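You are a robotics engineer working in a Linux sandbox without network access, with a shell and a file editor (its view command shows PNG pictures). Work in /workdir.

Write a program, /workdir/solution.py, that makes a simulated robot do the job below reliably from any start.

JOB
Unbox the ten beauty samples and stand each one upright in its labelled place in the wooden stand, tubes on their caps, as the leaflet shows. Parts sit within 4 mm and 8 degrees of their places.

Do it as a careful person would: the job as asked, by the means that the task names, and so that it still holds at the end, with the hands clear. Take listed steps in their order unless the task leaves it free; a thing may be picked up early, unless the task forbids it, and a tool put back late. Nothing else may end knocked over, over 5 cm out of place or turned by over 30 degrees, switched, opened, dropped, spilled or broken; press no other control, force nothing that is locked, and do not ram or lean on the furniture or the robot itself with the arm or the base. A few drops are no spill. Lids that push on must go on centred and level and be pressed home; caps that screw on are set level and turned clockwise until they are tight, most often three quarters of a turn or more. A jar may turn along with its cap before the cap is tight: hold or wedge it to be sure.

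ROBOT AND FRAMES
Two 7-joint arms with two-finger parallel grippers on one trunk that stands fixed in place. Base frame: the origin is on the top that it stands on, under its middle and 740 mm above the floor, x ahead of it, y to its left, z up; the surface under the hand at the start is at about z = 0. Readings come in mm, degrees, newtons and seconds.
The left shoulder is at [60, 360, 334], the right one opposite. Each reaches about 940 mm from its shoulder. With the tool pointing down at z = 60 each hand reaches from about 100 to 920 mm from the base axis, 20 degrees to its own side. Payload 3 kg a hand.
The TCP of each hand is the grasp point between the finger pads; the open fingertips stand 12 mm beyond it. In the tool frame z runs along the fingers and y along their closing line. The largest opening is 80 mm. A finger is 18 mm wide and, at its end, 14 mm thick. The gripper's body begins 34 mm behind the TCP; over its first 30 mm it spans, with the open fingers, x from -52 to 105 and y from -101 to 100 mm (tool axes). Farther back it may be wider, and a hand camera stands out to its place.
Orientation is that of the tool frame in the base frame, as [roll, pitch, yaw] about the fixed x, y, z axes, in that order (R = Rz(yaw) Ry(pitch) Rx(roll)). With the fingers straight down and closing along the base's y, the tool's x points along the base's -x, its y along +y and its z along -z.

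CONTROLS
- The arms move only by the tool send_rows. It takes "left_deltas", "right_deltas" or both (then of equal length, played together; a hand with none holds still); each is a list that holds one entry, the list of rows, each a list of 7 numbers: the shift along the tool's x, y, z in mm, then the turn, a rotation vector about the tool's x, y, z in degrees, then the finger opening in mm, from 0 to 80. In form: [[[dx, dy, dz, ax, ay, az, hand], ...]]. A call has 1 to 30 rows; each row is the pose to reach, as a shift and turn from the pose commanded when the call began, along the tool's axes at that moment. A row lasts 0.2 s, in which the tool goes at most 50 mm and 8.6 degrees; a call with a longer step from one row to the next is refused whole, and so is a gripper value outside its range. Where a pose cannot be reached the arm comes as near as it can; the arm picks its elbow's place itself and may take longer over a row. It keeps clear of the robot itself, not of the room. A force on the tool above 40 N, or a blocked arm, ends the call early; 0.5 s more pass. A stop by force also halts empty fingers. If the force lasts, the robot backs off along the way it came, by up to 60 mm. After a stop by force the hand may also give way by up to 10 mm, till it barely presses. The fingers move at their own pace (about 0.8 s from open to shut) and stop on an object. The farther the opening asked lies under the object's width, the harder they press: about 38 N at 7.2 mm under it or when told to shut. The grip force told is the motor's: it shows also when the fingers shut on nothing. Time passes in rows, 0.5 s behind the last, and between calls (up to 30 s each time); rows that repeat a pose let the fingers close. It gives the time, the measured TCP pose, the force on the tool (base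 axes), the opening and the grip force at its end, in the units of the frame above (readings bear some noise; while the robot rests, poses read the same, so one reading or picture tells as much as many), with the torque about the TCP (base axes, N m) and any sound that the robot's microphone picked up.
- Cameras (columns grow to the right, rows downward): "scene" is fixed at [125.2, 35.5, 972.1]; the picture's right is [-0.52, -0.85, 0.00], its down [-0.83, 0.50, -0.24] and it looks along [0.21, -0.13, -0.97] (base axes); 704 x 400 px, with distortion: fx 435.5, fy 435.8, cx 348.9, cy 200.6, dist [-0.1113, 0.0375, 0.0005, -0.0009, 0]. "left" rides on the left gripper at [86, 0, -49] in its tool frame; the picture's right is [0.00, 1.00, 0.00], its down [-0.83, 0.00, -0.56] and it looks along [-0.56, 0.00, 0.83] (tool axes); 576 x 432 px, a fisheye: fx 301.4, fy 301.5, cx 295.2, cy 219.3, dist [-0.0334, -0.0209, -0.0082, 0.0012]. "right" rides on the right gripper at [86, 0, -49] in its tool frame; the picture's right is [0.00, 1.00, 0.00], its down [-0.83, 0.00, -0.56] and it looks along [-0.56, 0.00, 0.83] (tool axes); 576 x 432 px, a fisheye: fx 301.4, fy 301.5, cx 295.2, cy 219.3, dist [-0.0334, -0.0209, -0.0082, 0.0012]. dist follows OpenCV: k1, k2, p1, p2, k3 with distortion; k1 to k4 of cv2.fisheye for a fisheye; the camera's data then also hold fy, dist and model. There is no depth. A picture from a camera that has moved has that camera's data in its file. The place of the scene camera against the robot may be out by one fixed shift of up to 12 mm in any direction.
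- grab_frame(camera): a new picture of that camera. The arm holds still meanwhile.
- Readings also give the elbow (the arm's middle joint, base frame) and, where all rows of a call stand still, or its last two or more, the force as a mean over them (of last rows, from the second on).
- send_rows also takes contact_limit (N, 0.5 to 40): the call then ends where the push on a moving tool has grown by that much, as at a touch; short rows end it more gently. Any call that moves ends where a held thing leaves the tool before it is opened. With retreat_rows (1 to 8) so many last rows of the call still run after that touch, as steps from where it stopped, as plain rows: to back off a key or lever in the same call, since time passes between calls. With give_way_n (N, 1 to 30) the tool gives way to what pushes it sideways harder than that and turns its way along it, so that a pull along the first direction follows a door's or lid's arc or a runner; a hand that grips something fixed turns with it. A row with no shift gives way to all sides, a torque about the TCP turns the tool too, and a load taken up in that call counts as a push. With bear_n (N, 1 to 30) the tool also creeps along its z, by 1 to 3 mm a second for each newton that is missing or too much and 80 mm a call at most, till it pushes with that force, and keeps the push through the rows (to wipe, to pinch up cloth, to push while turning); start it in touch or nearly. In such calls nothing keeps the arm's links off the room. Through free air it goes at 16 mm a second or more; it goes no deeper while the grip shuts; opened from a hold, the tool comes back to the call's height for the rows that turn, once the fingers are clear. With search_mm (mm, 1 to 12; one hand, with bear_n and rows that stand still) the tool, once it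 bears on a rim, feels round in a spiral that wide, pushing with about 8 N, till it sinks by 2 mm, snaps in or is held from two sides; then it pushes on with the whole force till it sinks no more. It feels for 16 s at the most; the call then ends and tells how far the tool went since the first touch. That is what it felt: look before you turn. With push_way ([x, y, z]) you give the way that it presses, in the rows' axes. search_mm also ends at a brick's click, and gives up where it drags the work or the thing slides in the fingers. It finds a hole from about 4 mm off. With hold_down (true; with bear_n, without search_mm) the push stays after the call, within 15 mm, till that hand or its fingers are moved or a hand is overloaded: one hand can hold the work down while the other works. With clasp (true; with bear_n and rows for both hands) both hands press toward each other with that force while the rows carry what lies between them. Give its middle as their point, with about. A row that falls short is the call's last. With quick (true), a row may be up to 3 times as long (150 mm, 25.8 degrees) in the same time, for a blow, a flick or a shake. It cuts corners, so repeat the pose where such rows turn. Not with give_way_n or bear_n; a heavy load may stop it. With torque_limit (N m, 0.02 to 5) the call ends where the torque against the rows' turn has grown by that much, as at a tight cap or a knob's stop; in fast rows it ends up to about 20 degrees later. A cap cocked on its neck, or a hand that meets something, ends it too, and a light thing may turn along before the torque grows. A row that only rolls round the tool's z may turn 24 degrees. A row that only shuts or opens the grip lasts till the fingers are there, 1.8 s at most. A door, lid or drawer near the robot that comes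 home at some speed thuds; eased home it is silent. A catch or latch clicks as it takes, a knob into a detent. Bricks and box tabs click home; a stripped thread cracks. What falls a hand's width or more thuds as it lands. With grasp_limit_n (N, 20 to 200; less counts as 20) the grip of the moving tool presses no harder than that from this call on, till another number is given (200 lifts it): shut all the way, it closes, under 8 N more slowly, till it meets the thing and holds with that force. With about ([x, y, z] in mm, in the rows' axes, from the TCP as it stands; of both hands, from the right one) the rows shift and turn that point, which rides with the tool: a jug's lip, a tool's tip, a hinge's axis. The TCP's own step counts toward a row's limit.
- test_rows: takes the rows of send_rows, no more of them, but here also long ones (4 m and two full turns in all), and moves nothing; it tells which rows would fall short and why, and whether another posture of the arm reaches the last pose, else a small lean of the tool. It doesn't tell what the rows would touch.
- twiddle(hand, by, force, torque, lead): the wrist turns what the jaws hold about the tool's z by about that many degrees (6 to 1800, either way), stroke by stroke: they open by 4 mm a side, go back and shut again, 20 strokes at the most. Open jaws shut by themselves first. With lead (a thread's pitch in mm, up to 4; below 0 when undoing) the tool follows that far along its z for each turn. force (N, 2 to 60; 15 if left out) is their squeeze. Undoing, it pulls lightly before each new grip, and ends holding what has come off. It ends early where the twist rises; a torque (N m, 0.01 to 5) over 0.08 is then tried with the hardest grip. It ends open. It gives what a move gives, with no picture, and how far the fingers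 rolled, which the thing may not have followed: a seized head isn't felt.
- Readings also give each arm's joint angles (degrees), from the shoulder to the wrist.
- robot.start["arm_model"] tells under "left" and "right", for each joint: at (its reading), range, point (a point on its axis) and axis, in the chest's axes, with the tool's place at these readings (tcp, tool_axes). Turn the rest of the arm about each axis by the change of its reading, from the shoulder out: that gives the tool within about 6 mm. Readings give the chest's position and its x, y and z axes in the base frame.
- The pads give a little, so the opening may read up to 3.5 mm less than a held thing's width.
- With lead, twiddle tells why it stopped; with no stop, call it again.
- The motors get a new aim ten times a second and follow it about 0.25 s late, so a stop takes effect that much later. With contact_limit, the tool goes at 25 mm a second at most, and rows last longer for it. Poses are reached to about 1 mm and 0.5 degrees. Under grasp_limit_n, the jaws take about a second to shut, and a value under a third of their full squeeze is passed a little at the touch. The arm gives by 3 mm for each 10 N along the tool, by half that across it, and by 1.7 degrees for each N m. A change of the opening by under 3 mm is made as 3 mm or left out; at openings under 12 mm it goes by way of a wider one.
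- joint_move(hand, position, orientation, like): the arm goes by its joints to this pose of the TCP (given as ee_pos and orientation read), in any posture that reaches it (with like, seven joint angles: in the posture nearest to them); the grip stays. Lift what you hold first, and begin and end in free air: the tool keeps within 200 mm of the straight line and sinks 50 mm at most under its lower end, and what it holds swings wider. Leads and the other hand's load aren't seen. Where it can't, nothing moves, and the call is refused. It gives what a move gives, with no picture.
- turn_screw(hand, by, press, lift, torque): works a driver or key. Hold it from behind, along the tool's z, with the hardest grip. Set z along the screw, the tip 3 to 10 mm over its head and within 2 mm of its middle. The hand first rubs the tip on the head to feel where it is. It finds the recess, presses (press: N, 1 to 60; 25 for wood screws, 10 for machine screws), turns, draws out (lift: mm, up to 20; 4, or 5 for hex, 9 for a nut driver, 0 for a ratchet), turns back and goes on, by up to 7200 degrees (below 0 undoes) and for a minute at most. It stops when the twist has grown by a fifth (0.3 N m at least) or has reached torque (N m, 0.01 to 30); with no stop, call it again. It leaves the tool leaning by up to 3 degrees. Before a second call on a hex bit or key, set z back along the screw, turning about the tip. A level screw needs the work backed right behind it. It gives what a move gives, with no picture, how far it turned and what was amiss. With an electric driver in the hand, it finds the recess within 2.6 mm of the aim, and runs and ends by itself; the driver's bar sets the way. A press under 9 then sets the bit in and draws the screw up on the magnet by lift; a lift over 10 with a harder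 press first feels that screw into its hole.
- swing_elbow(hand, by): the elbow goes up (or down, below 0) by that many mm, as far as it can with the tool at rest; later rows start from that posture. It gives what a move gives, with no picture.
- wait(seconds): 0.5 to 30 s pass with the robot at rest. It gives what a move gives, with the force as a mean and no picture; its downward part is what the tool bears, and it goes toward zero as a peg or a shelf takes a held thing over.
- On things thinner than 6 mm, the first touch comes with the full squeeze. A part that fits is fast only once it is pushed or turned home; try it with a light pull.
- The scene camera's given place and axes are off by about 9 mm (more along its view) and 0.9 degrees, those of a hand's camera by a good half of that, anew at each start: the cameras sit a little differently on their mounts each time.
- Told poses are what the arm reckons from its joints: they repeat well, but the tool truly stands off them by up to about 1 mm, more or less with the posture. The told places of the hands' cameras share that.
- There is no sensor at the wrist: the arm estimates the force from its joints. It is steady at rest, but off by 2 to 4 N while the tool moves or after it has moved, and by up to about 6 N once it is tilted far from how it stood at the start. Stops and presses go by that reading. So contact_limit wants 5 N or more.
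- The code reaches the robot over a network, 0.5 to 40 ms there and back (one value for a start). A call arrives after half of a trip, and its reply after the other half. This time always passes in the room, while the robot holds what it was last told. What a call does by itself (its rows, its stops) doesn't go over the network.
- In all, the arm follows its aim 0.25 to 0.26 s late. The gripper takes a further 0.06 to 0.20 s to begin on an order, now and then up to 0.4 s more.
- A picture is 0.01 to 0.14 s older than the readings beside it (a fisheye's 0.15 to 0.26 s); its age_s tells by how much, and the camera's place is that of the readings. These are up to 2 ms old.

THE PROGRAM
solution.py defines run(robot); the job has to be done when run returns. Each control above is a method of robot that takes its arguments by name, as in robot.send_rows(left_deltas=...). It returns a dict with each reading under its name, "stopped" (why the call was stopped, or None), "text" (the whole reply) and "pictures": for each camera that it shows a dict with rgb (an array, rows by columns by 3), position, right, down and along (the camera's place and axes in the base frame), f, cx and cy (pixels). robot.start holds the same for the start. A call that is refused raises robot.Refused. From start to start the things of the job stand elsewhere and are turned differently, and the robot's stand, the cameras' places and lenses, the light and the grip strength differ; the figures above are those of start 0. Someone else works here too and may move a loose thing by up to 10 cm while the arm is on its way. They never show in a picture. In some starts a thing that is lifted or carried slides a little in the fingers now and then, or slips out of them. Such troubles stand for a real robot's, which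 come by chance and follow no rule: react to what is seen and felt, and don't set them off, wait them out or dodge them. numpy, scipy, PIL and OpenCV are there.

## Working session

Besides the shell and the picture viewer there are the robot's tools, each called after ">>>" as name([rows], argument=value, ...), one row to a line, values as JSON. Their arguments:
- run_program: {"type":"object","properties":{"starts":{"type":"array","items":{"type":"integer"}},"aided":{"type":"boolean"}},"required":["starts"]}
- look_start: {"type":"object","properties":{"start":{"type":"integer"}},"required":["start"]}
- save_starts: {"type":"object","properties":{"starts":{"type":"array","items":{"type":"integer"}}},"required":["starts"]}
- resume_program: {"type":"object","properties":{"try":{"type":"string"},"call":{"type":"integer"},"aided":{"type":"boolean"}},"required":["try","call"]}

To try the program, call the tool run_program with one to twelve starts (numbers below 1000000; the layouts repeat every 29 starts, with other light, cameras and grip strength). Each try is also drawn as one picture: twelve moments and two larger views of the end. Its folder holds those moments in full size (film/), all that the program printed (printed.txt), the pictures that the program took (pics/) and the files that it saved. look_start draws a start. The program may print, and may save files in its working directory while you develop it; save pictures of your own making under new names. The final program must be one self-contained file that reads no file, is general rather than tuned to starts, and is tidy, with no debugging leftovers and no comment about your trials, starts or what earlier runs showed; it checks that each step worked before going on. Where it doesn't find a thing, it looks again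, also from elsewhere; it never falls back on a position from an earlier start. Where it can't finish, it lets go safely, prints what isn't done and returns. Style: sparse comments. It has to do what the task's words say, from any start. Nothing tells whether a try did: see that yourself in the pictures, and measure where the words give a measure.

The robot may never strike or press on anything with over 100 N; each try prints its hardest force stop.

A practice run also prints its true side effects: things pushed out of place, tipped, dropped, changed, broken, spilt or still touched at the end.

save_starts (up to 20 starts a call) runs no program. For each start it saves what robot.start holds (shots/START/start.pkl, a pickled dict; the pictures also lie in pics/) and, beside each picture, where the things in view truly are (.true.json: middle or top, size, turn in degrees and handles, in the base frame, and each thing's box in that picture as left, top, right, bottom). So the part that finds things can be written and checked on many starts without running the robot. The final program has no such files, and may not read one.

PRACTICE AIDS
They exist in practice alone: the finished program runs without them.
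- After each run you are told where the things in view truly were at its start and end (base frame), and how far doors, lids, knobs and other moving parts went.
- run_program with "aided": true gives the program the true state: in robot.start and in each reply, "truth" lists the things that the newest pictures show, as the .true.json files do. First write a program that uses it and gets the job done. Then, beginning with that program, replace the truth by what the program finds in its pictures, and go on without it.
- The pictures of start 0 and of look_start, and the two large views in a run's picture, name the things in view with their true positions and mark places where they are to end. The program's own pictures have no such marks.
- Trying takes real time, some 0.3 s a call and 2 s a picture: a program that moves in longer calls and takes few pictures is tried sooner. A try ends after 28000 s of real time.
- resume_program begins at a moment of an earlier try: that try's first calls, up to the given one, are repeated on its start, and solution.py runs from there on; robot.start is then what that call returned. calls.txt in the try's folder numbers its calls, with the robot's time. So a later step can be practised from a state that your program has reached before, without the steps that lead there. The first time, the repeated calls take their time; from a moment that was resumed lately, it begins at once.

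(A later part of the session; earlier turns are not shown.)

View /workdir/v/m.png

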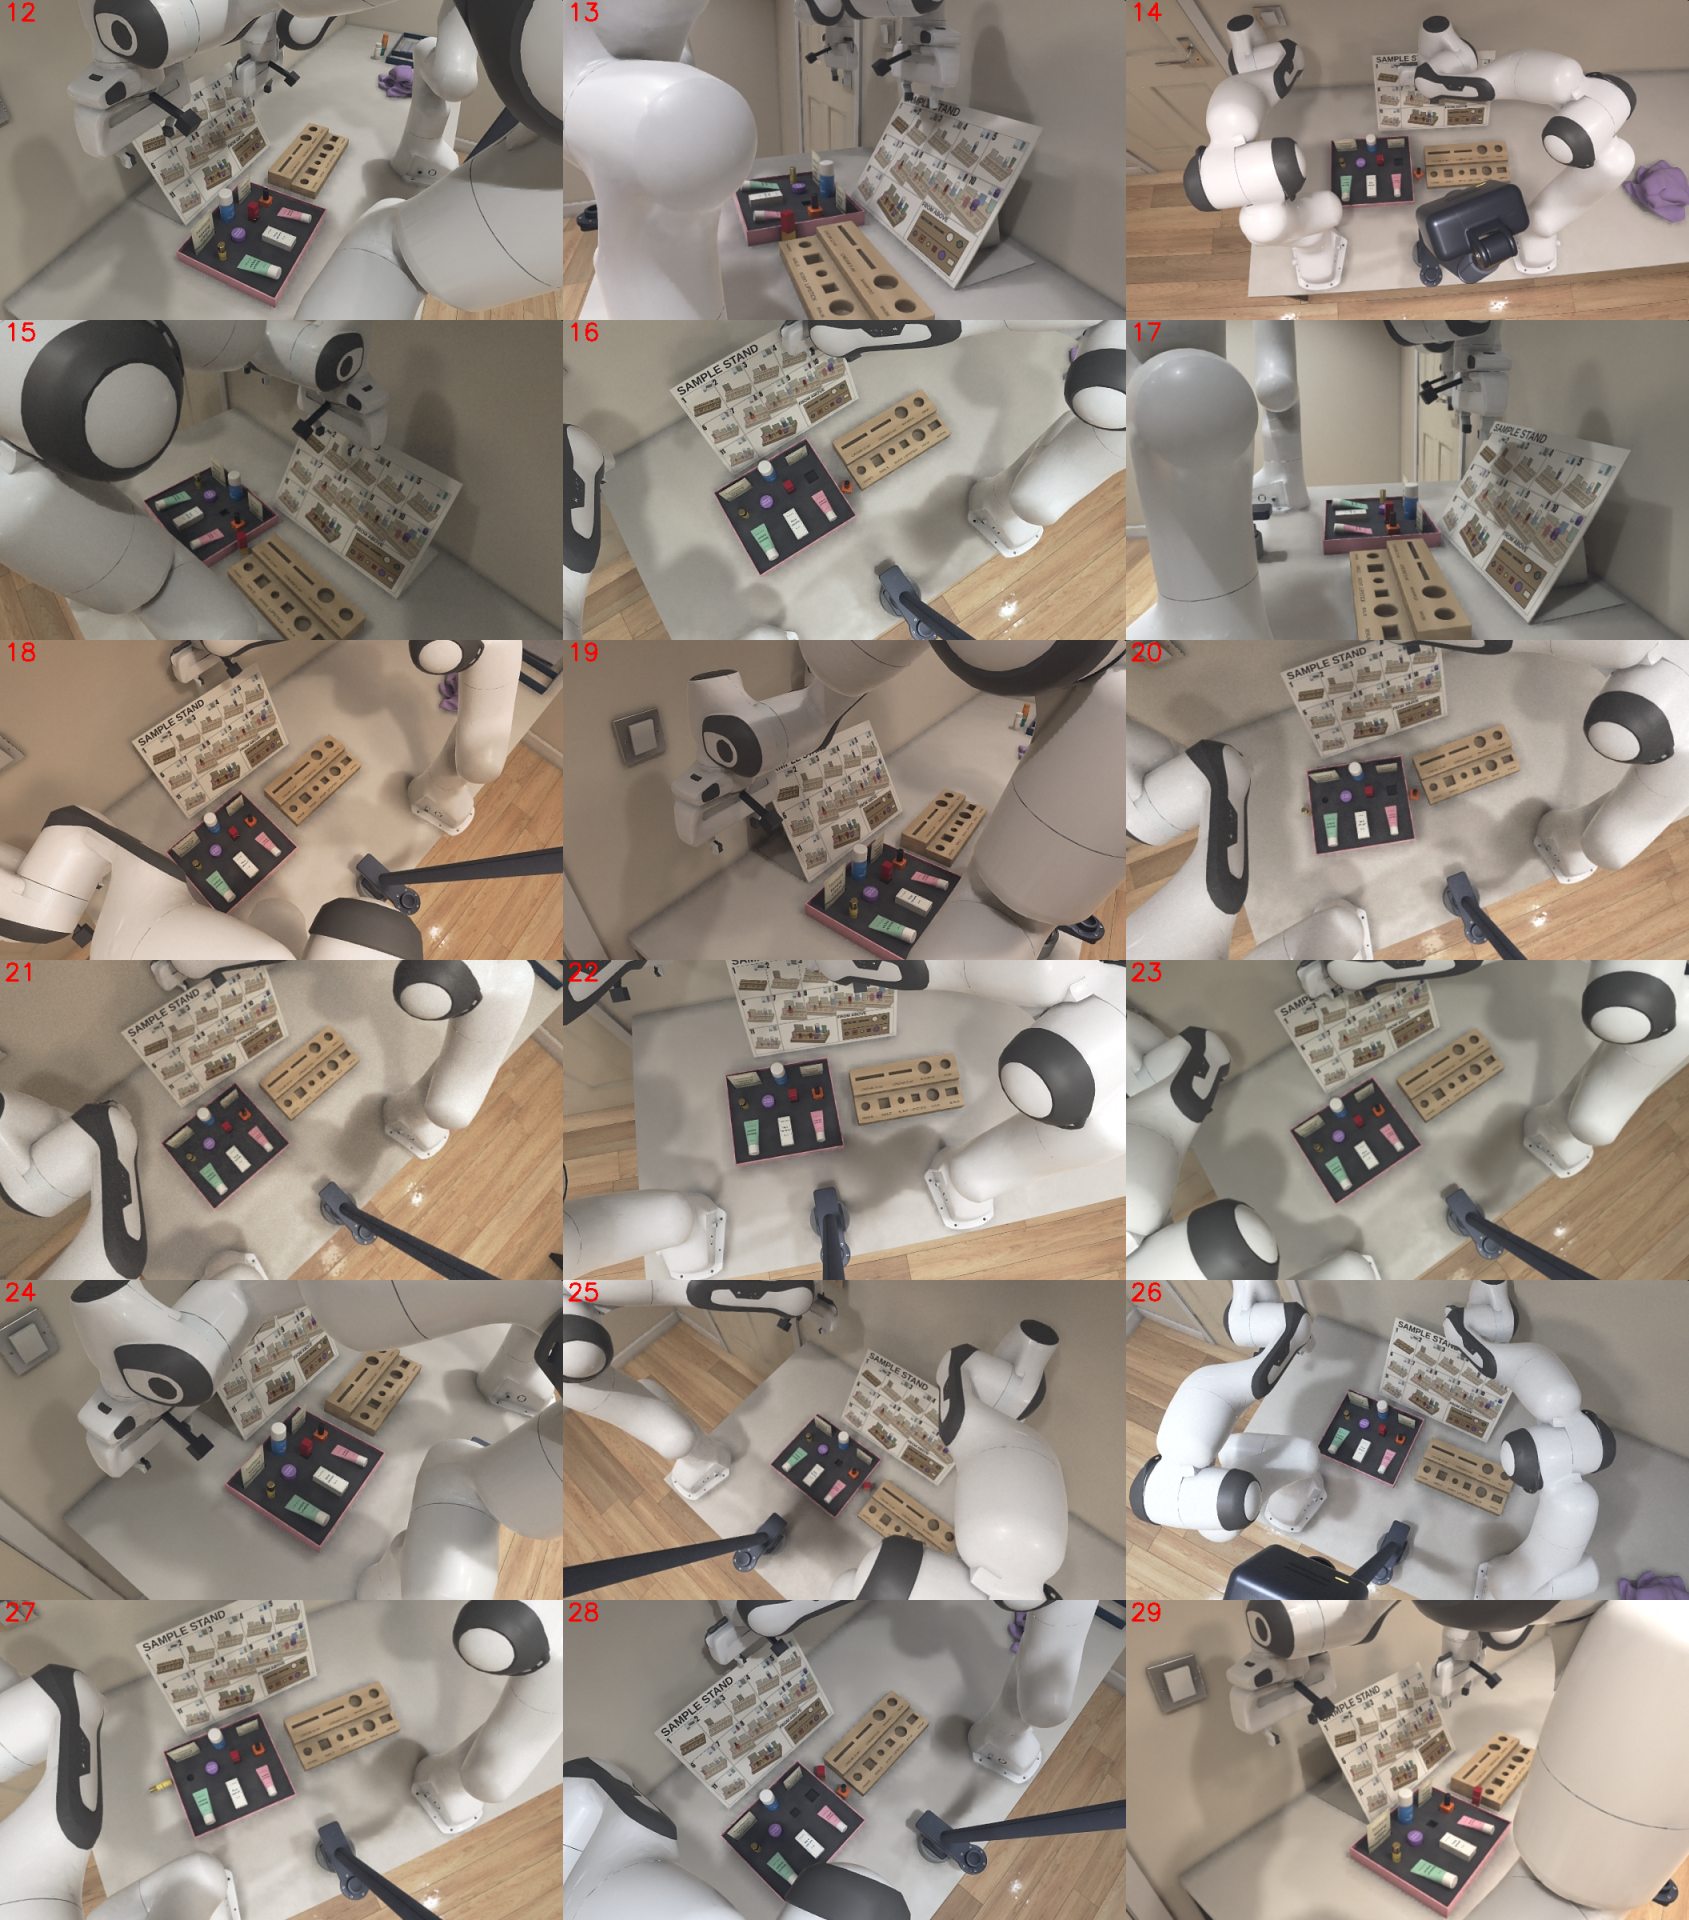

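```bash
mkdir -p /workdir/dev && cd /workdir && cat > dev/lib0.py <<'EOF'
import numpy as np, pickle, time, os, sys
from scipy.spatial.transform import Rotation as Rot
def rpy(o): return Rot.from_euler('xyz', o, degrees=True).as_matrix()
def rz(a): return Rot.from_euler('z', a, degrees=True).as_matrix()
def ry(a): return Rot.from_euler('y', a, degrees=True).as_matrix()
def rx(a): return Rot.from_euler('x', a, degrees=True).as_matrix()
DOWN = np.diag([-1.,1,-1])
class B:
    def __init__(s, robot):
        s.r=robot; s.last=robot.start; s.op={h:robot.start[h+'_opening'] for h in ('left','right')}; s.log=[]
        s.op={h:min(80,round(v)) for h,v in s.op.items()}
    def pose(s,h): return np.array(s.last[h+'_ee_pos']), rpy(s.last[h+'_orientation'])
    def move(s,h,p,R,op=None,step=45,hold=0,**kw):
        if op is not None: s.op[h]=op
        p0,R0=s.pose(h)
        d=R0.T@(np.array(p,float)-p0); w=Rot.from_matrix(R0.T@R).as_rotvec(degrees=True)
        n=max(1,int(np.ceil(max(np.linalg.norm(d)/step,np.linalg.norm(w)/8))))
        rows=[[*(d*k/n),*(w*k/n),s.op[h]] for k in range(1,n+1)]
        rows+= [rows[-1]]*hold
        t=time.time()
        s.last=s.r.send_rows(**{h+'_deltas':[[[float(x) for x in r] for r in rows[:30]]]},**kw)
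        p1,R1=s.pose(h)
        print(h,'move',np.round(p,1),'err',np.round(p1-p,2),np.round(Rot.from_matrix(R.T@R1).as_rotvec(degrees=True),2),s.last['stopped'],'q',s.last[h+'_joint angles'],'F',s.last[h+'_force'],'op',s.last[h+'_opening'],s.last[h+'_grip_force'],'t',s.last['t'],list(s.last.get('pictures',{})),round(time.time()-t,2))
        return s.last
    def snap(s,c,tag=''):
        t=time.time()
        r=s.r.grab_frame(camera=c)
        s.log.append((tag,c,r)); print('snap',len(s.log)-1,tag,c,r.get('t'),round(time.time()-t,2))
        return r
    def save(s,n='log.pkl'): pickle.dump(s.log,open(n,'wb'))
EOF
cat > dev/e1.py <<'EOF'
def look(b,h,target,dist,az,el,tag):
    # camera looks at target from azimuth az (0 = from robot side), el = angle from vertical
    R=rz(az)@ry(-(el-34.2))@DOWN
    along=R@np.array([-0.562,0,0.827])
    c=np.array(target)-along*dist
    p=c-R@np.array([86,0,-49.])
    b.move(h,p,R,hold=1); b.snap(h,tag)
def run(robot):
    print(os.getcwd(), os.listdir('.'), os.path.exists('/workdir/dev'), sys.version, os.cpu_count())
    b=B(robot)
    print(robot.start.keys())
    r=b.move('right',[420,-220,350],DOWN); print(r['text']); print(r.keys())
    r=b.snap('right'); print(r['text']); print(r.keys())
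    S=np.array([356,-220,35.])
    look(b,'right',S,330,0,10,'stand')
    look(b,'right',S+[0,70,0],220,0,10,'stand')
    look(b,'right',S+[0,-70,0],220,0,10,'stand')
    look(b,'right',S+[0,-70,0],200,0,34,'stand')
    look(b,'right',S+[0,70,0],200,0,34,'stand')
    look(b,'right',S+[0,0,0],260,60,34,'stand')
    look(b,'right',S+[0,0,0],260,-60,34,'stand')
    look(b,'right',[570,-170,70],230,0,50,'leaf')
    look(b,'right',[570,20,70],250,0,45,'leaf')
    Bx=np.array([356,125,30.])
    look(b,'right',Bx,330,0,10,'box')
    look(b,'right',Bx+[30,-50,0],240,0,34,'box')
    look(b,'right',Bx+[30,50,0],240,0,34,'box')
    look(b,'right',Bx+[-50,0,0],240,0,20,'box')
    look(b,'right',Bx+[0,0,0],280,70,40,'box')
    b.move('right',[400,-100,330],DOWN)
    b.move('left',[400,360,330],DOWN)
    look(b,'left',Bx,300,-70,40,'box')
    look(b,'left',[400,-100,380],300,-90,80,'hand')
    b.move('right',[400,-100,330],rz(90)@DOWN); b.snap('left','hand')
    b.move('right',[400,-100,330],rz(90)@DOWN,op=0,hold=4); b.snap('left','hand'); b.snap('right','closed')
    b.save()
EOF
cat dev/lib0.py dev/e1.py > solution.py
```

```text
(no output)
```

>>> run_program(starts=[2], aided=true)

```text
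start 2: the program ran to its end; ended at 42 s after 41 calls; force stops 0; side effects: none; picture: runs/004_start2/film.png
truly, at the start (base frame, mm): large taming cream sachet middle [446.0, 210.0, 54.0], turned -90.0 degrees; small taming cream sachet middle [446.0, 30.0, 44.0], turned -90.0 degrees; dry shampoo can middle [444.0, 117.0, 57.0], turned -90.0 degrees; mint mask tube middle [295.0, 215.0, 33.0], turned -90.0 degrees; mini hand cream tube middle [294.0, 37.0, 32.0], turned -90.0 degrees; square polish bottle middle [384.0, 25.0, 38.0], turned -90.0 degrees; scent vial middle [386.0, 225.0, 36.0], turned -90.0 degrees; square lipstick middle [384.0, 90.0, 39.0], turned -90.0 degrees; lip balm pot middle [384.0, 160.0, 23.0], turned -90.0 degrees; serum carton middle [293.0, 125.0, 34.0], turned -90.0 degrees; sample stand leaflet middle [612.0, -66.0, 133.0], turned -90.0 degrees; open july box middle [356.0, 125.0, 17.0], turned -90.0 degrees; sample stand middle [356.0, -220.0, 23.0], turned -90.0 degrees
truly, at the end (base frame, mm): large taming cream sachet middle [446.0, 210.0, 54.0], turned -90.0 degrees; small taming cream sachet middle [446.0, 30.0, 44.0], turned -90.0 degrees; dry shampoo can middle [444.0, 117.0, 57.0], turned -90.0 degrees; mint mask tube middle [295.0, 215.0, 33.0], turned -90.0 degrees; mini hand cream tube middle [294.0, 37.0, 32.0], turned -90.0 degrees; square polish bottle middle [384.0, 25.0, 38.0], turned -90.0 degrees; scent vial middle [386.0, 225.0, 36.0], turned -90.0 degrees; square lipstick middle [384.0, 90.0, 39.0], turned -90.0 degrees; lip balm pot middle [384.0, 160.0, 23.0], turned -90.0 degrees; serum carton middle [293.0, 125.0, 34.0], turned -90.0 degrees; sample stand leaflet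 middle [612.0, -66.0, 133.0], turned -90.0 degrees; sample stand middle [356.0, -220.0, 23.0], turned -90.0 degrees; open july box middle [356.0, 125.0, 17.0], turned -90.0 degrees
2   1.3 ] [-0.35 -0.2   0.19] None q [-56.1, -35.9, 88.0, 147.5, 57.9, 32.1, -13.7] F [-0.8, 1.1, -0.1] op 79.9 0.1 t 19.2 [] 0.65
snap 8 leaf right None 1.18
right move [486.9  20.  214.7] err [ 0.09  0.9  -1.44] [ 0.5  0.1 -0. ] None q [-61.6, -45.1, 100.0, 123.5, 50.4, 50.1, 10.7] F [0.8, 0.3, 0.1] op 79.9 0.0 t 20.9 [] 0.7
snap 9 leaf right None 1.15
right move [357.1 125.  275. ] err [-0.87 -0.6   0.3 ] [ 0.08 -0.3  -0.18] None q [-68.2, -35.9, 108.0, 103.5, 47.9, 89.9, 26.1] F [0.9, 0.4, 0.1] op 79.9 0.1 t 22.6 [] 0.59
snap 10 box right None 1.07
right move [337.6  75.  179.6] err [-0.14  0.1   0.25] [-0.2  0.4  0.2] None q [-44.8, -41.5, 99.5, 129.6, 52.7, 56.2, 21.9] F [0.2, 1.5, 0.6] op 79.9 0.1 t 24.0 [] 0.53
snap 11 box right None 0.88
right move [337.6 175.  179.6] err [-0.34  0.2  -0.95] [ 0.  -0.3 -0.3] None q [-55.6, -48.0, 109.5, 111.6, 52.9, 61.4, 29.8] F [0.9, -0.8, 0.3] op 79.9 0.1 t 25.3 [] 0.46
snap 12 box right None 1.15
right move [295.3 125.  186.9] err [-0.28 -0.2   0.5 ] [-0.15  0.3   0.19] None q [-52.7, -38.2, 106.9, 119.6, 52.6, 69.7, 26.7] F [0.3, -0.1, -0.6] op 79.9 0.0 t 26.4 [] 0.39
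snap 13 box right None 0.93
right move [325.4  41.  204.4] err [-0.11 -0.05 -0.21] [ 0.27  0.1  -0.3 ] None q [-28.4, -21.3, 86.4, 141.9, 36.3, 39.4, -40.0] F [0.1, 1.7, 0.0] op 79.9 0.1 t 29.2 [] 1.02
snap 14 box right None 1.0
right move [ 400 -100  330] err [-0.3 -0.2  0.6] [-0.   0.1  0.5] None q [-30.5, -43.4, 59.0, 138.1, 38.3, 72.4, 6.9] F [0.6, 2.2, -0.2] op 79.9 0.1 t 31.5 [] 2.01
left move [400 360 330] err [0.7 0.1 0. ] [-0.1 -0.2 -0. ] None q [-0.6, -37.9, 0.5, 154.3, 0.3, 63.3, -0.2] F [0.0, 0.5, -1.3] op 79.9 0.0 t 32.9 [] 0.68
left move [321.  221.1 219.7] err [-0.71 -0.53  1.07] [ 0.4 -0.1  0. ] None q [16.2, -40.6, 13.3, 173.6, 18.9, 43.7, -56.7] F [0.3, -0.4, 1.7] op 79.9 0.0 t 35.6 [] 0.83
snap 15 box left None 1.02
left move [400.  100.3 459.6] err [-0.6  -0.42  0.01] [-0.27  0.3  -0.07] None q [35.0, -36.5, -8.9, 144.2, 42.4, 56.3, -82.4] F [1.0, 1.5, -0.7] op 79.9 0.0 t 37.7 [] 0.66
snap 16 hand left None 1.27
right move [ 400 -100  330] err [ 0.   0.1 -0.1] [ 0.2  0.1 -0.1] None q [-13.2, -30.3, 46.4, 139.8, 23.8, 64.1, -71.9] F [-1.0, 1.1, -0.1] op 79.9 0.1 t 40.7 [] 1.02
snap 17 hand left None 0.93
right move [ 400 -100  330] err [ 0.3  0.1 -0.2] [-0.2 -0.2 -0.1] None q [-13.2, -29.9, 46.3, 139.6, 23.9, 64.3, -72.0] F [-0.7, 0.9, -0.6] op 0.0 31.1 t 42.2 [] 0.51
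snap 18 hand left None 1.05
snap 19 closed right None 1.05
```

```bash
cd /workdir; ls runs/004_start2 runs/004_start2/pics | head -40; head -c 5000 runs/004_start2/printed.txt; head -8 runs/004_start2/calls.txt
```

```text
runs/004_start2:
calls.txt
film
film.png
log.pkl
pics
printed.txt
solution.py

runs/004_start2/pics:
000_left.json
000_left.png
000_right.json
000_right.png
000_scene.json
000_scene.png
002_right.json
002_right.png
004_right.json
004_right.png
006_right.json
006_right.png
009_right.json
009_right.png
011_right.json
011_right.png
013_right.json
013_right.png
016_right.json
016_right.png
018_right.json
018_right.png
021_right.json
021_right.png
023_right.json
023_right.png
025_right.json
025_right.png
027_right.json
027_right.png
/workdir/runs/004_start2 ['.link', 'solution.py', 'printed.txt', 'pics'] True 3.13.15 (main, Aug  5 2026, 12:25:43) [GCC 15.3.0] 2
dict_keys(['stopped', 'text', 't', 'left_ee_pos', 'left_orientation', 'left_force', 'left_moment', 'left_opening', 'left_grip_force', 'left_joint angles', 'left_elbow', 'right_ee_pos', 'right_orientation', 'right_force', 'right_moment', 'right_opening', 'right_grip_force', 'right_joint angles', 'right_elbow', 'chest position', 'chest axes', 'truth', 'pictures', 'arm_model'])
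right move [ 420 -220  350] err [-0.5  0.  -0.5] [-0.1 -0.2 -0.1] None q [22.0, -29.7, -0.7, 145.5, -0.3, 63.9, 21.4] F [0.9, 2.9, 0.9] op 79.9 0.0 t 1.5 [] 0.68
t: 1.5
left_ee_pos: [533.7, 366.9, 265.2]
left_orientation: [-180.0, -0.1, 180.0]
left_force: [0.9, 0.2, -0.1]
left_moment: [0.04, 0.18, -0.15]
left_opening: 79.9
left_grip_force: 0.0
left_joint angles: [-1.0, -7.6, 0.2, 138.0, 0.0, 49.7, -0.8]
left_elbow: [99.9, 360.0, 657.9]
right_ee_pos: [419.5, -220.0, 349.5]
right_orientation: [179.9, 0.2, -179.9]
right_force: [0.9, 2.9, 0.9]
right_moment: [-0.25, 0.12, -0.13]
right_opening: 79.9
right_grip_force: 0.0
right_joint angles: [22.0, -29.7, -0.7, 145.5, -0.3, 63.9, 21.4]
right_elbow: [-17.9, -393.0, 649.0]
right joints allow a turn about the tool's z of: [140.0, -280.0]
chest position: [-0.2, 0.0, 334.0]
chest axes: [[1.0, -0.0001, 0.0], [0.0001, 1.0, 0.0], [0.0, 0.0, 1.0]]
dict_keys(['stopped', 'text', 't', 'left_ee_pos', 'left_orientation', 'left_force', 'left_moment', 'left_opening', 'left_grip_force', 'left_joint angles', 'left_elbow', 'right_ee_pos', 'right_orientation', 'right_force', 'right_moment', 'right_opening', 'right_grip_force', 'right_joint angles', 'right_elbow', "right joints allow a turn about the tool's z of", 'chest position', 'chest axes', 'truth', 'pictures'])
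snap 0  right None 0.87
taken
dict_keys(['stopped', 'text', 'taken', 'truth', 'pictures'])
right move [ 357.1 -220.   280. ] err [-0.07 -0.3   0.6 ] [-0.16  0.2  -0.09] None q [23.8, -20.7, -3.3, 146.1, 7.6, 77.7, 17.7] F [3.2, 1.8, 0.6] op 79.9 0.1 t 3.1 [] 0.55
snap 1 stand right None 0.68
right move [ 376.2 -150.   171.7] err [ 0.34 -0.6  -0.19] [ 0.3  0.1 -0. ] None q [27.6, -1.1, 1.3, 144.2, 13.1, 59.4, 20.0] F [-0.1, -0.3, 1.1] op 79.9 0.0 t 4.4 [] 0.4
snap 2 stand right None 0.64
right move [ 376.2 -290.   171.7] err [-0.96  0.4  -0.59] [-0.16  0.1   0.36] None q [17.6, -8.7, -7.4, 152.8, 3.9, 59.8, 8.3] F [-0.2, 0.8, 0.5] op 79.9 0.1 t 6.0 [] 0.51
snap 3 stand right None 1.02
right move [ 330.  -290.   151.5] err [ 0.29 -0.6   0.21] [-0.  -0.5  0. ] None q [-28.3, -40.1, 59.3, 173.8, 53.7, 43.3, -20.7] F [0.3, 2.2, 0.5] op 79.9 0.1 t 9.0 [] 1.1
snap 4 stand right None 0.92
right move [ 330.  -150.   151.5] err [0.09 0.5  0.01] [ 0.   0.2 -0.1] None q [-25.9, -36.7, 74.8, 161.9, 55.4, 44.9, -0.7] F [0.6, -0.6, 0.2] op 79.9 0.0 t 10.5 [] 0.55
snap 5 stand right None 1.04
right move [ 326.2 -271.6  201.2] err [-0.23  0.36  0.07] [ 0.   0.1 -0.1] None q [-13.9, -45.7, 41.9, 172.9, 37.5, 51.2, -67.8] F [-0.7, 2.0, 0.2] op 79.9 0.1 t 12.9 [] 0.74
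snap 6 stand right None 1.32
right move [ 326.2 -168.4  201.2] err [ 0.07 -1.06  0.07] [ 0.2  0.1 -0. ] None q [-26.0, -58.6, 68.6, 162.0, 60.2, 66.7, 52.3] F [0.5, 0.5, -0.3] op 79.9 0.0 t 16.8 [] 1.24
snap 7 stand right None 1.02
right move [ 489.9 -170.   194.1] err [ 0.47 -0.2   1.3 ] [-0.35 -0.2   0.19] None q [-56.1, -35.9, 88.0, 147.5, 57.9, 32.1, -13.7] F [-0.8, 1.1, -0.1] op 79.9 0.1 t 19.2 [] 0.65
snap 8 leaf right None 1.18
right move [486.9  20.  214.7] err [ 0.09  0.9  -1.44] [ 0.5  0.1 -0. ] None q [-61.6, -45.1, 100.0, 123.5, 50.4, 50.1, 10.7] F [0.8, 0.3, 0.1] op 79.9 0.0 t 20.9 [] 0.7
snap 9 leaf right None 1.15
right move [357.1 125.  275. ] err [-0.87 -0.6   0.3 ] [ 0.08 -0.3  -0.18] None q [-68.2, -35.9, 108.0, 103.5, 47.9, 89.9, 26.1] F [0.9, 0.4, 0.1] op 79.9 0.1 t 22.6 [] 0.59
snap 10 box right None 1.07
right move [337.6  75.  179.6] err [-0.14  0.1   0.25] [-0.2  0.4  0.2] None q [-44.8, -41.5, 99.5, 129.6, 52.7, 56.2, 21.9] F [0.2, 1.5, 0.6] op 79.9 0.1 t 24.0 [] 0.53
snap 11 box right None 0.88
right move [337.6 175.  179.6] err [-0.34  0.2  -0.95] [ 0.  -0.3 -0.3] None q [-55.6, -48.0, 109.5, 111.6, 52.9, 61.4, 29.8] F [0.9, -0.8, 0.3] op 79.9 0.1 t 25.3 [] 0.46
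snap 12 box right None 1.15
right move [295.3 125.  186.9] err [-0.28 -0.2   0.5 ] [-0.15  0.3   0.19] None q [-52.7, -38.2, 106.9, 119.6, 52.6, 69.7, 26.7] F [0.3, -0.1, -0.6] op 79.9 0.0 t 26.4 [] 0.39
snap 13 box right None 0.93
right move [325.4  41.  204.4] err [-0.11 -0.05 -0.21] [ 0.27  0.1  -0.3 ] None q [-28.4, -21.3, 86.4, 141.9, 36.3, 39.4, -40.0] F [0.1, 1.7, 0.0] op 79.9 0.1 t 29.2 [] 1.02
snap 14 box right None 1.0
right move [ 400 -100  330] err [-0.3 -0.2  0.6] [-0.   0.1  0.5] None q [-30.5, -43.4, 59.0, 138.1, 38.3, 72.4, 6.9] F [0.6, 2.2, -0.2] op 79.9 0.1 t 31.5 [] 2.01
left move [400 360 330] err [0.7 0.1 0. ] [-0.1 -0.2 -0. ] None q [-0.6, -37.9, 0.5, 154.3, 0.3, 63.3, -01 1.5 s send_rows
2 1.6 s grab_frame
3 3.1 s send_rows
4 3.1 s grab_frame
5 4.4 s send_rows
6 4.4 s grab_frame
7 6.0 s send_rows
8 6.0 s grab_frame
```

```bash
cd /workdir; cat > dev/sheet.py <<'EOF'
import pickle,sys,cv2,numpy as np
def sheet(ims,cols,out,scale=1):
    ims=[cv2.resize(i,None,fx=scale,fy=scale,interpolation=cv2.INTER_CUBIC if scale>1 else cv2.INTER_AREA) if scale!=1 else i for i in ims]
    H=max(i.shape[0] for i in ims);W=max(i.shape[1] for i in ims)
    ims=[np.pad(i,((0,H-i.shape[0]),(0,W-i.shape[1]),(0,0))) for i in ims]
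    while len(ims)%cols: ims.append(np.zeros_like(ims[0]))
    cv2.imwrite(out,np.vstack([np.hstack(ims[i:i+cols]) for i in range(0,len(ims),cols)]))
if __name__=='__main__':
    L=pickle.load(open(sys.argv[1],'rb')); idx=eval(sys.argv[2]); cols=int(sys.argv[3]); sc=float(sys.argv[4]); rot=len(sys.argv)>5
    ims=[]
    for i in idx:
        tag,c,r=L[i]; im=r['pictures'][c]['rgb'][:,:,::-1].copy()
        if rot: im=im[::-1,::-1].copy()
        cv2.putText(im,f'{i} {tag}',(5,18),0,.6,(0,0,255),1); ims.append(im)
    sheet(ims,cols,'v/m.png',sc)
EOF
python3 dev/sheet.py runs/004_start2/log.pkl "[1,2,3,4,5,6]" 2 1.5 r
```

```text
(no output)
```

View /workdir/v/m.png

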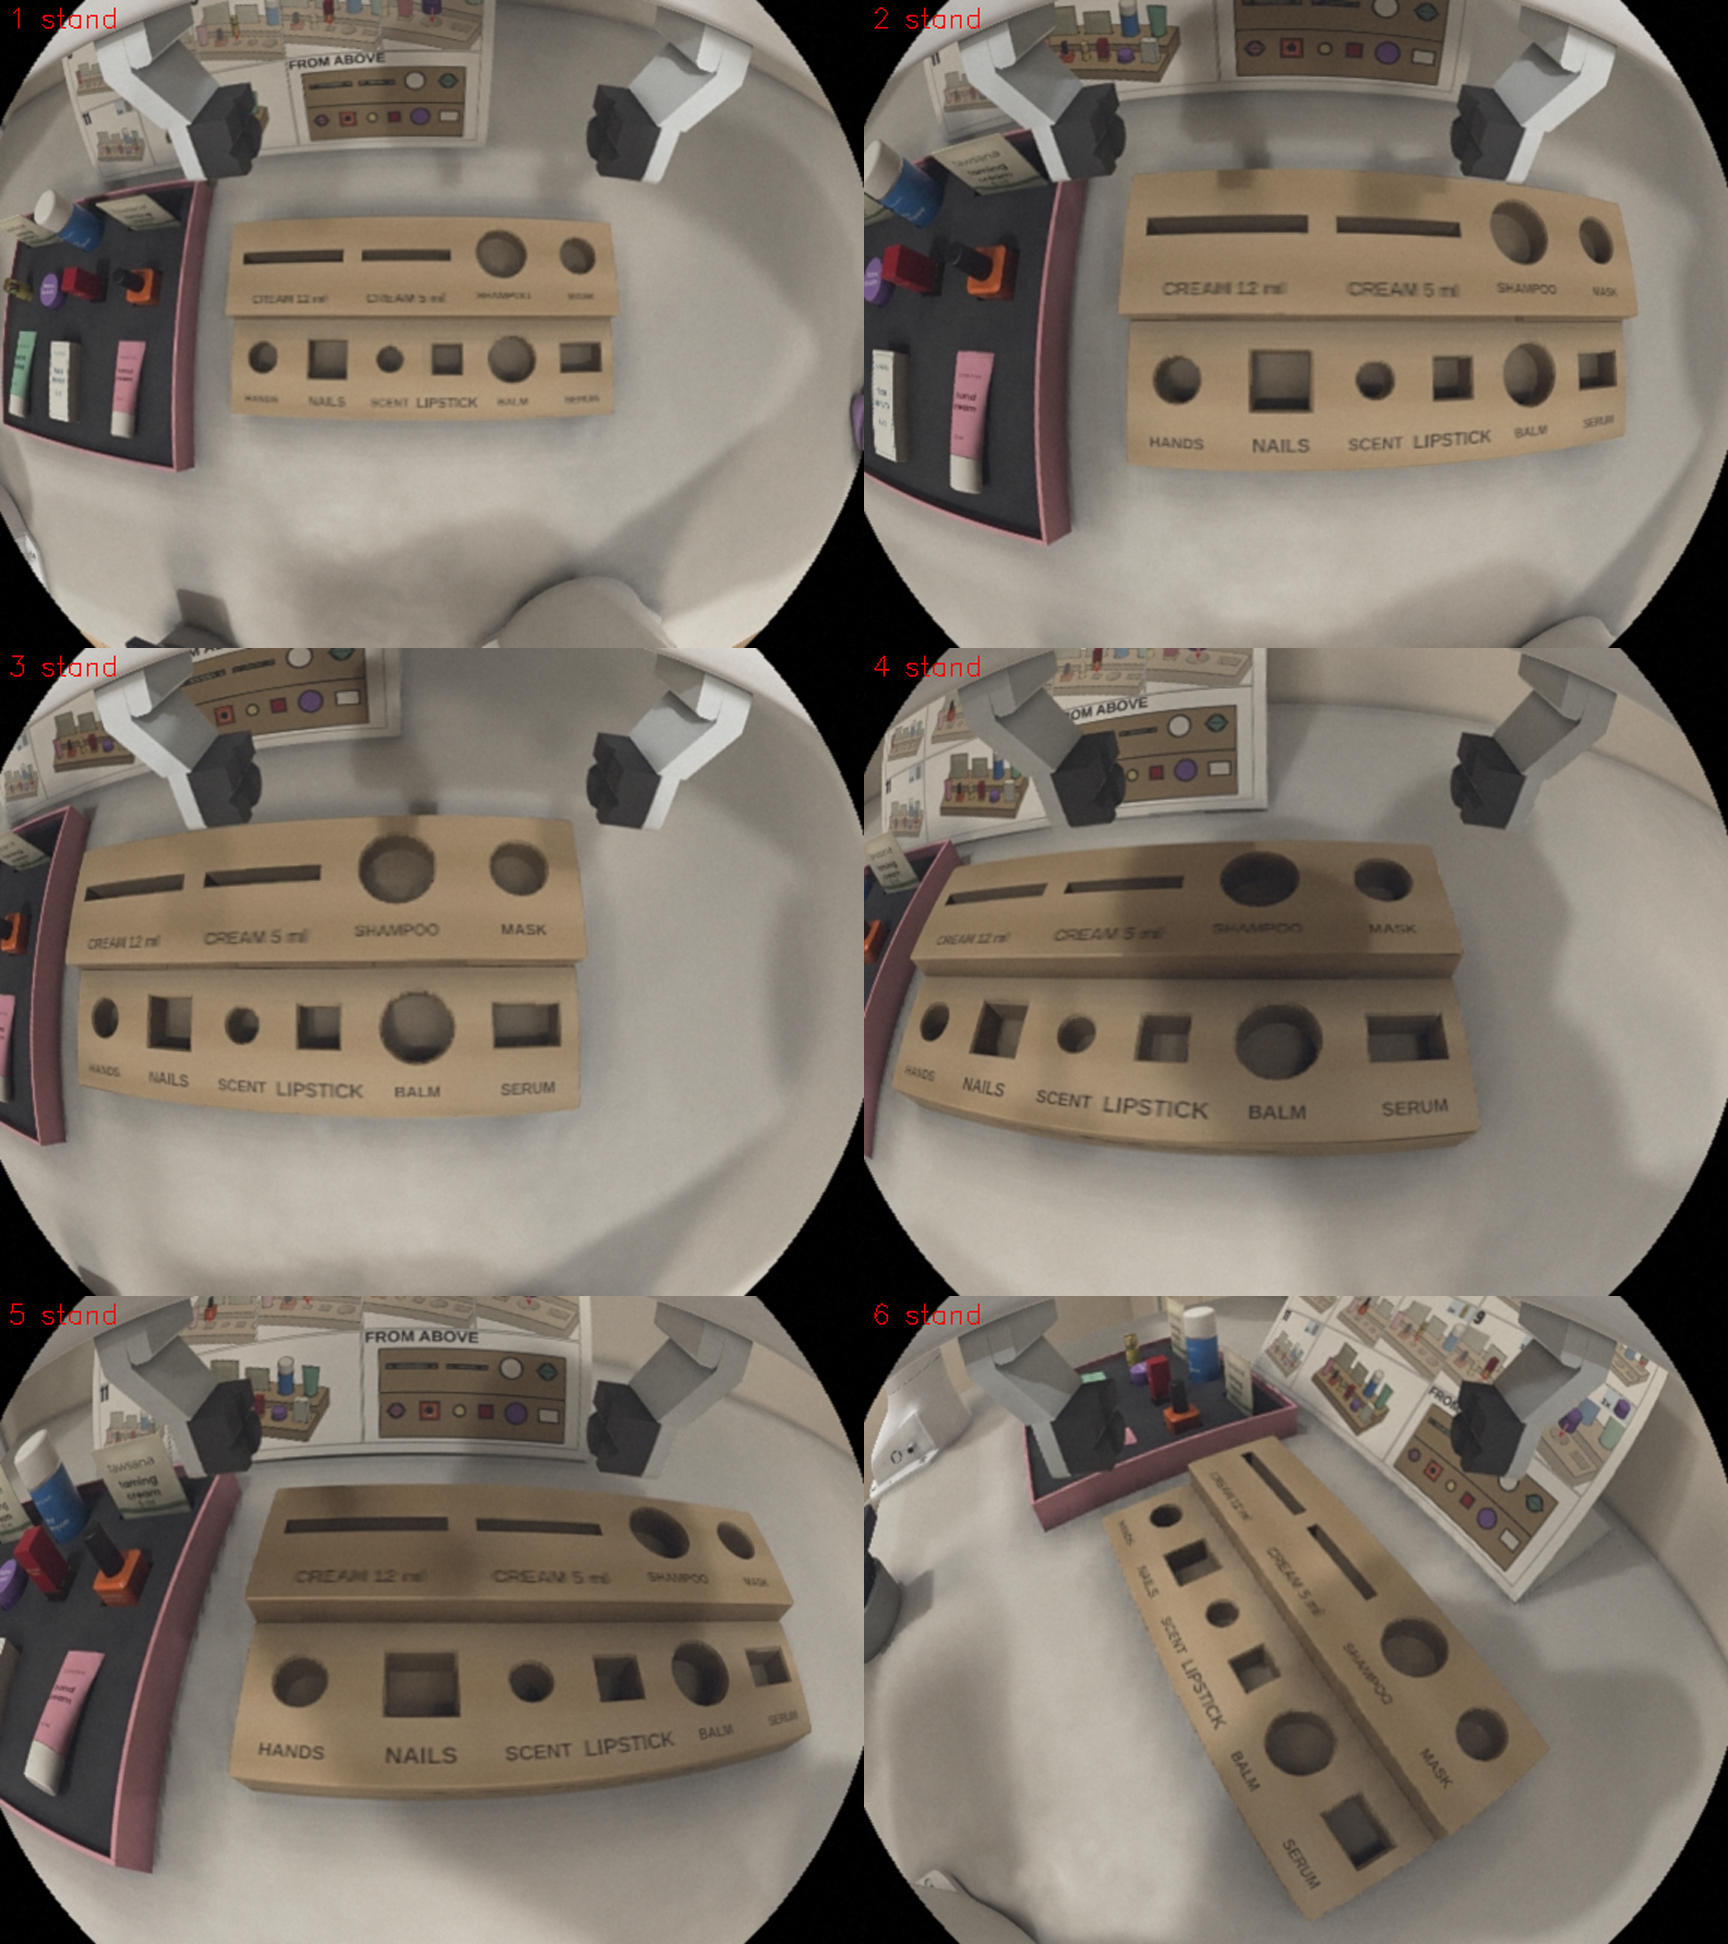

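```bash
cd /workdir; python3 dev/sheet.py runs/004_start2/log.pkl "[8,9,10,11,12,13]" 2 1.6 r; cp v/m.png v/m1.png;  python3 dev/sheet.py runs/004_start2/log.pkl "[14,15,16,17,18,19]" 2 1.4 r
```

```text
(no output)
```

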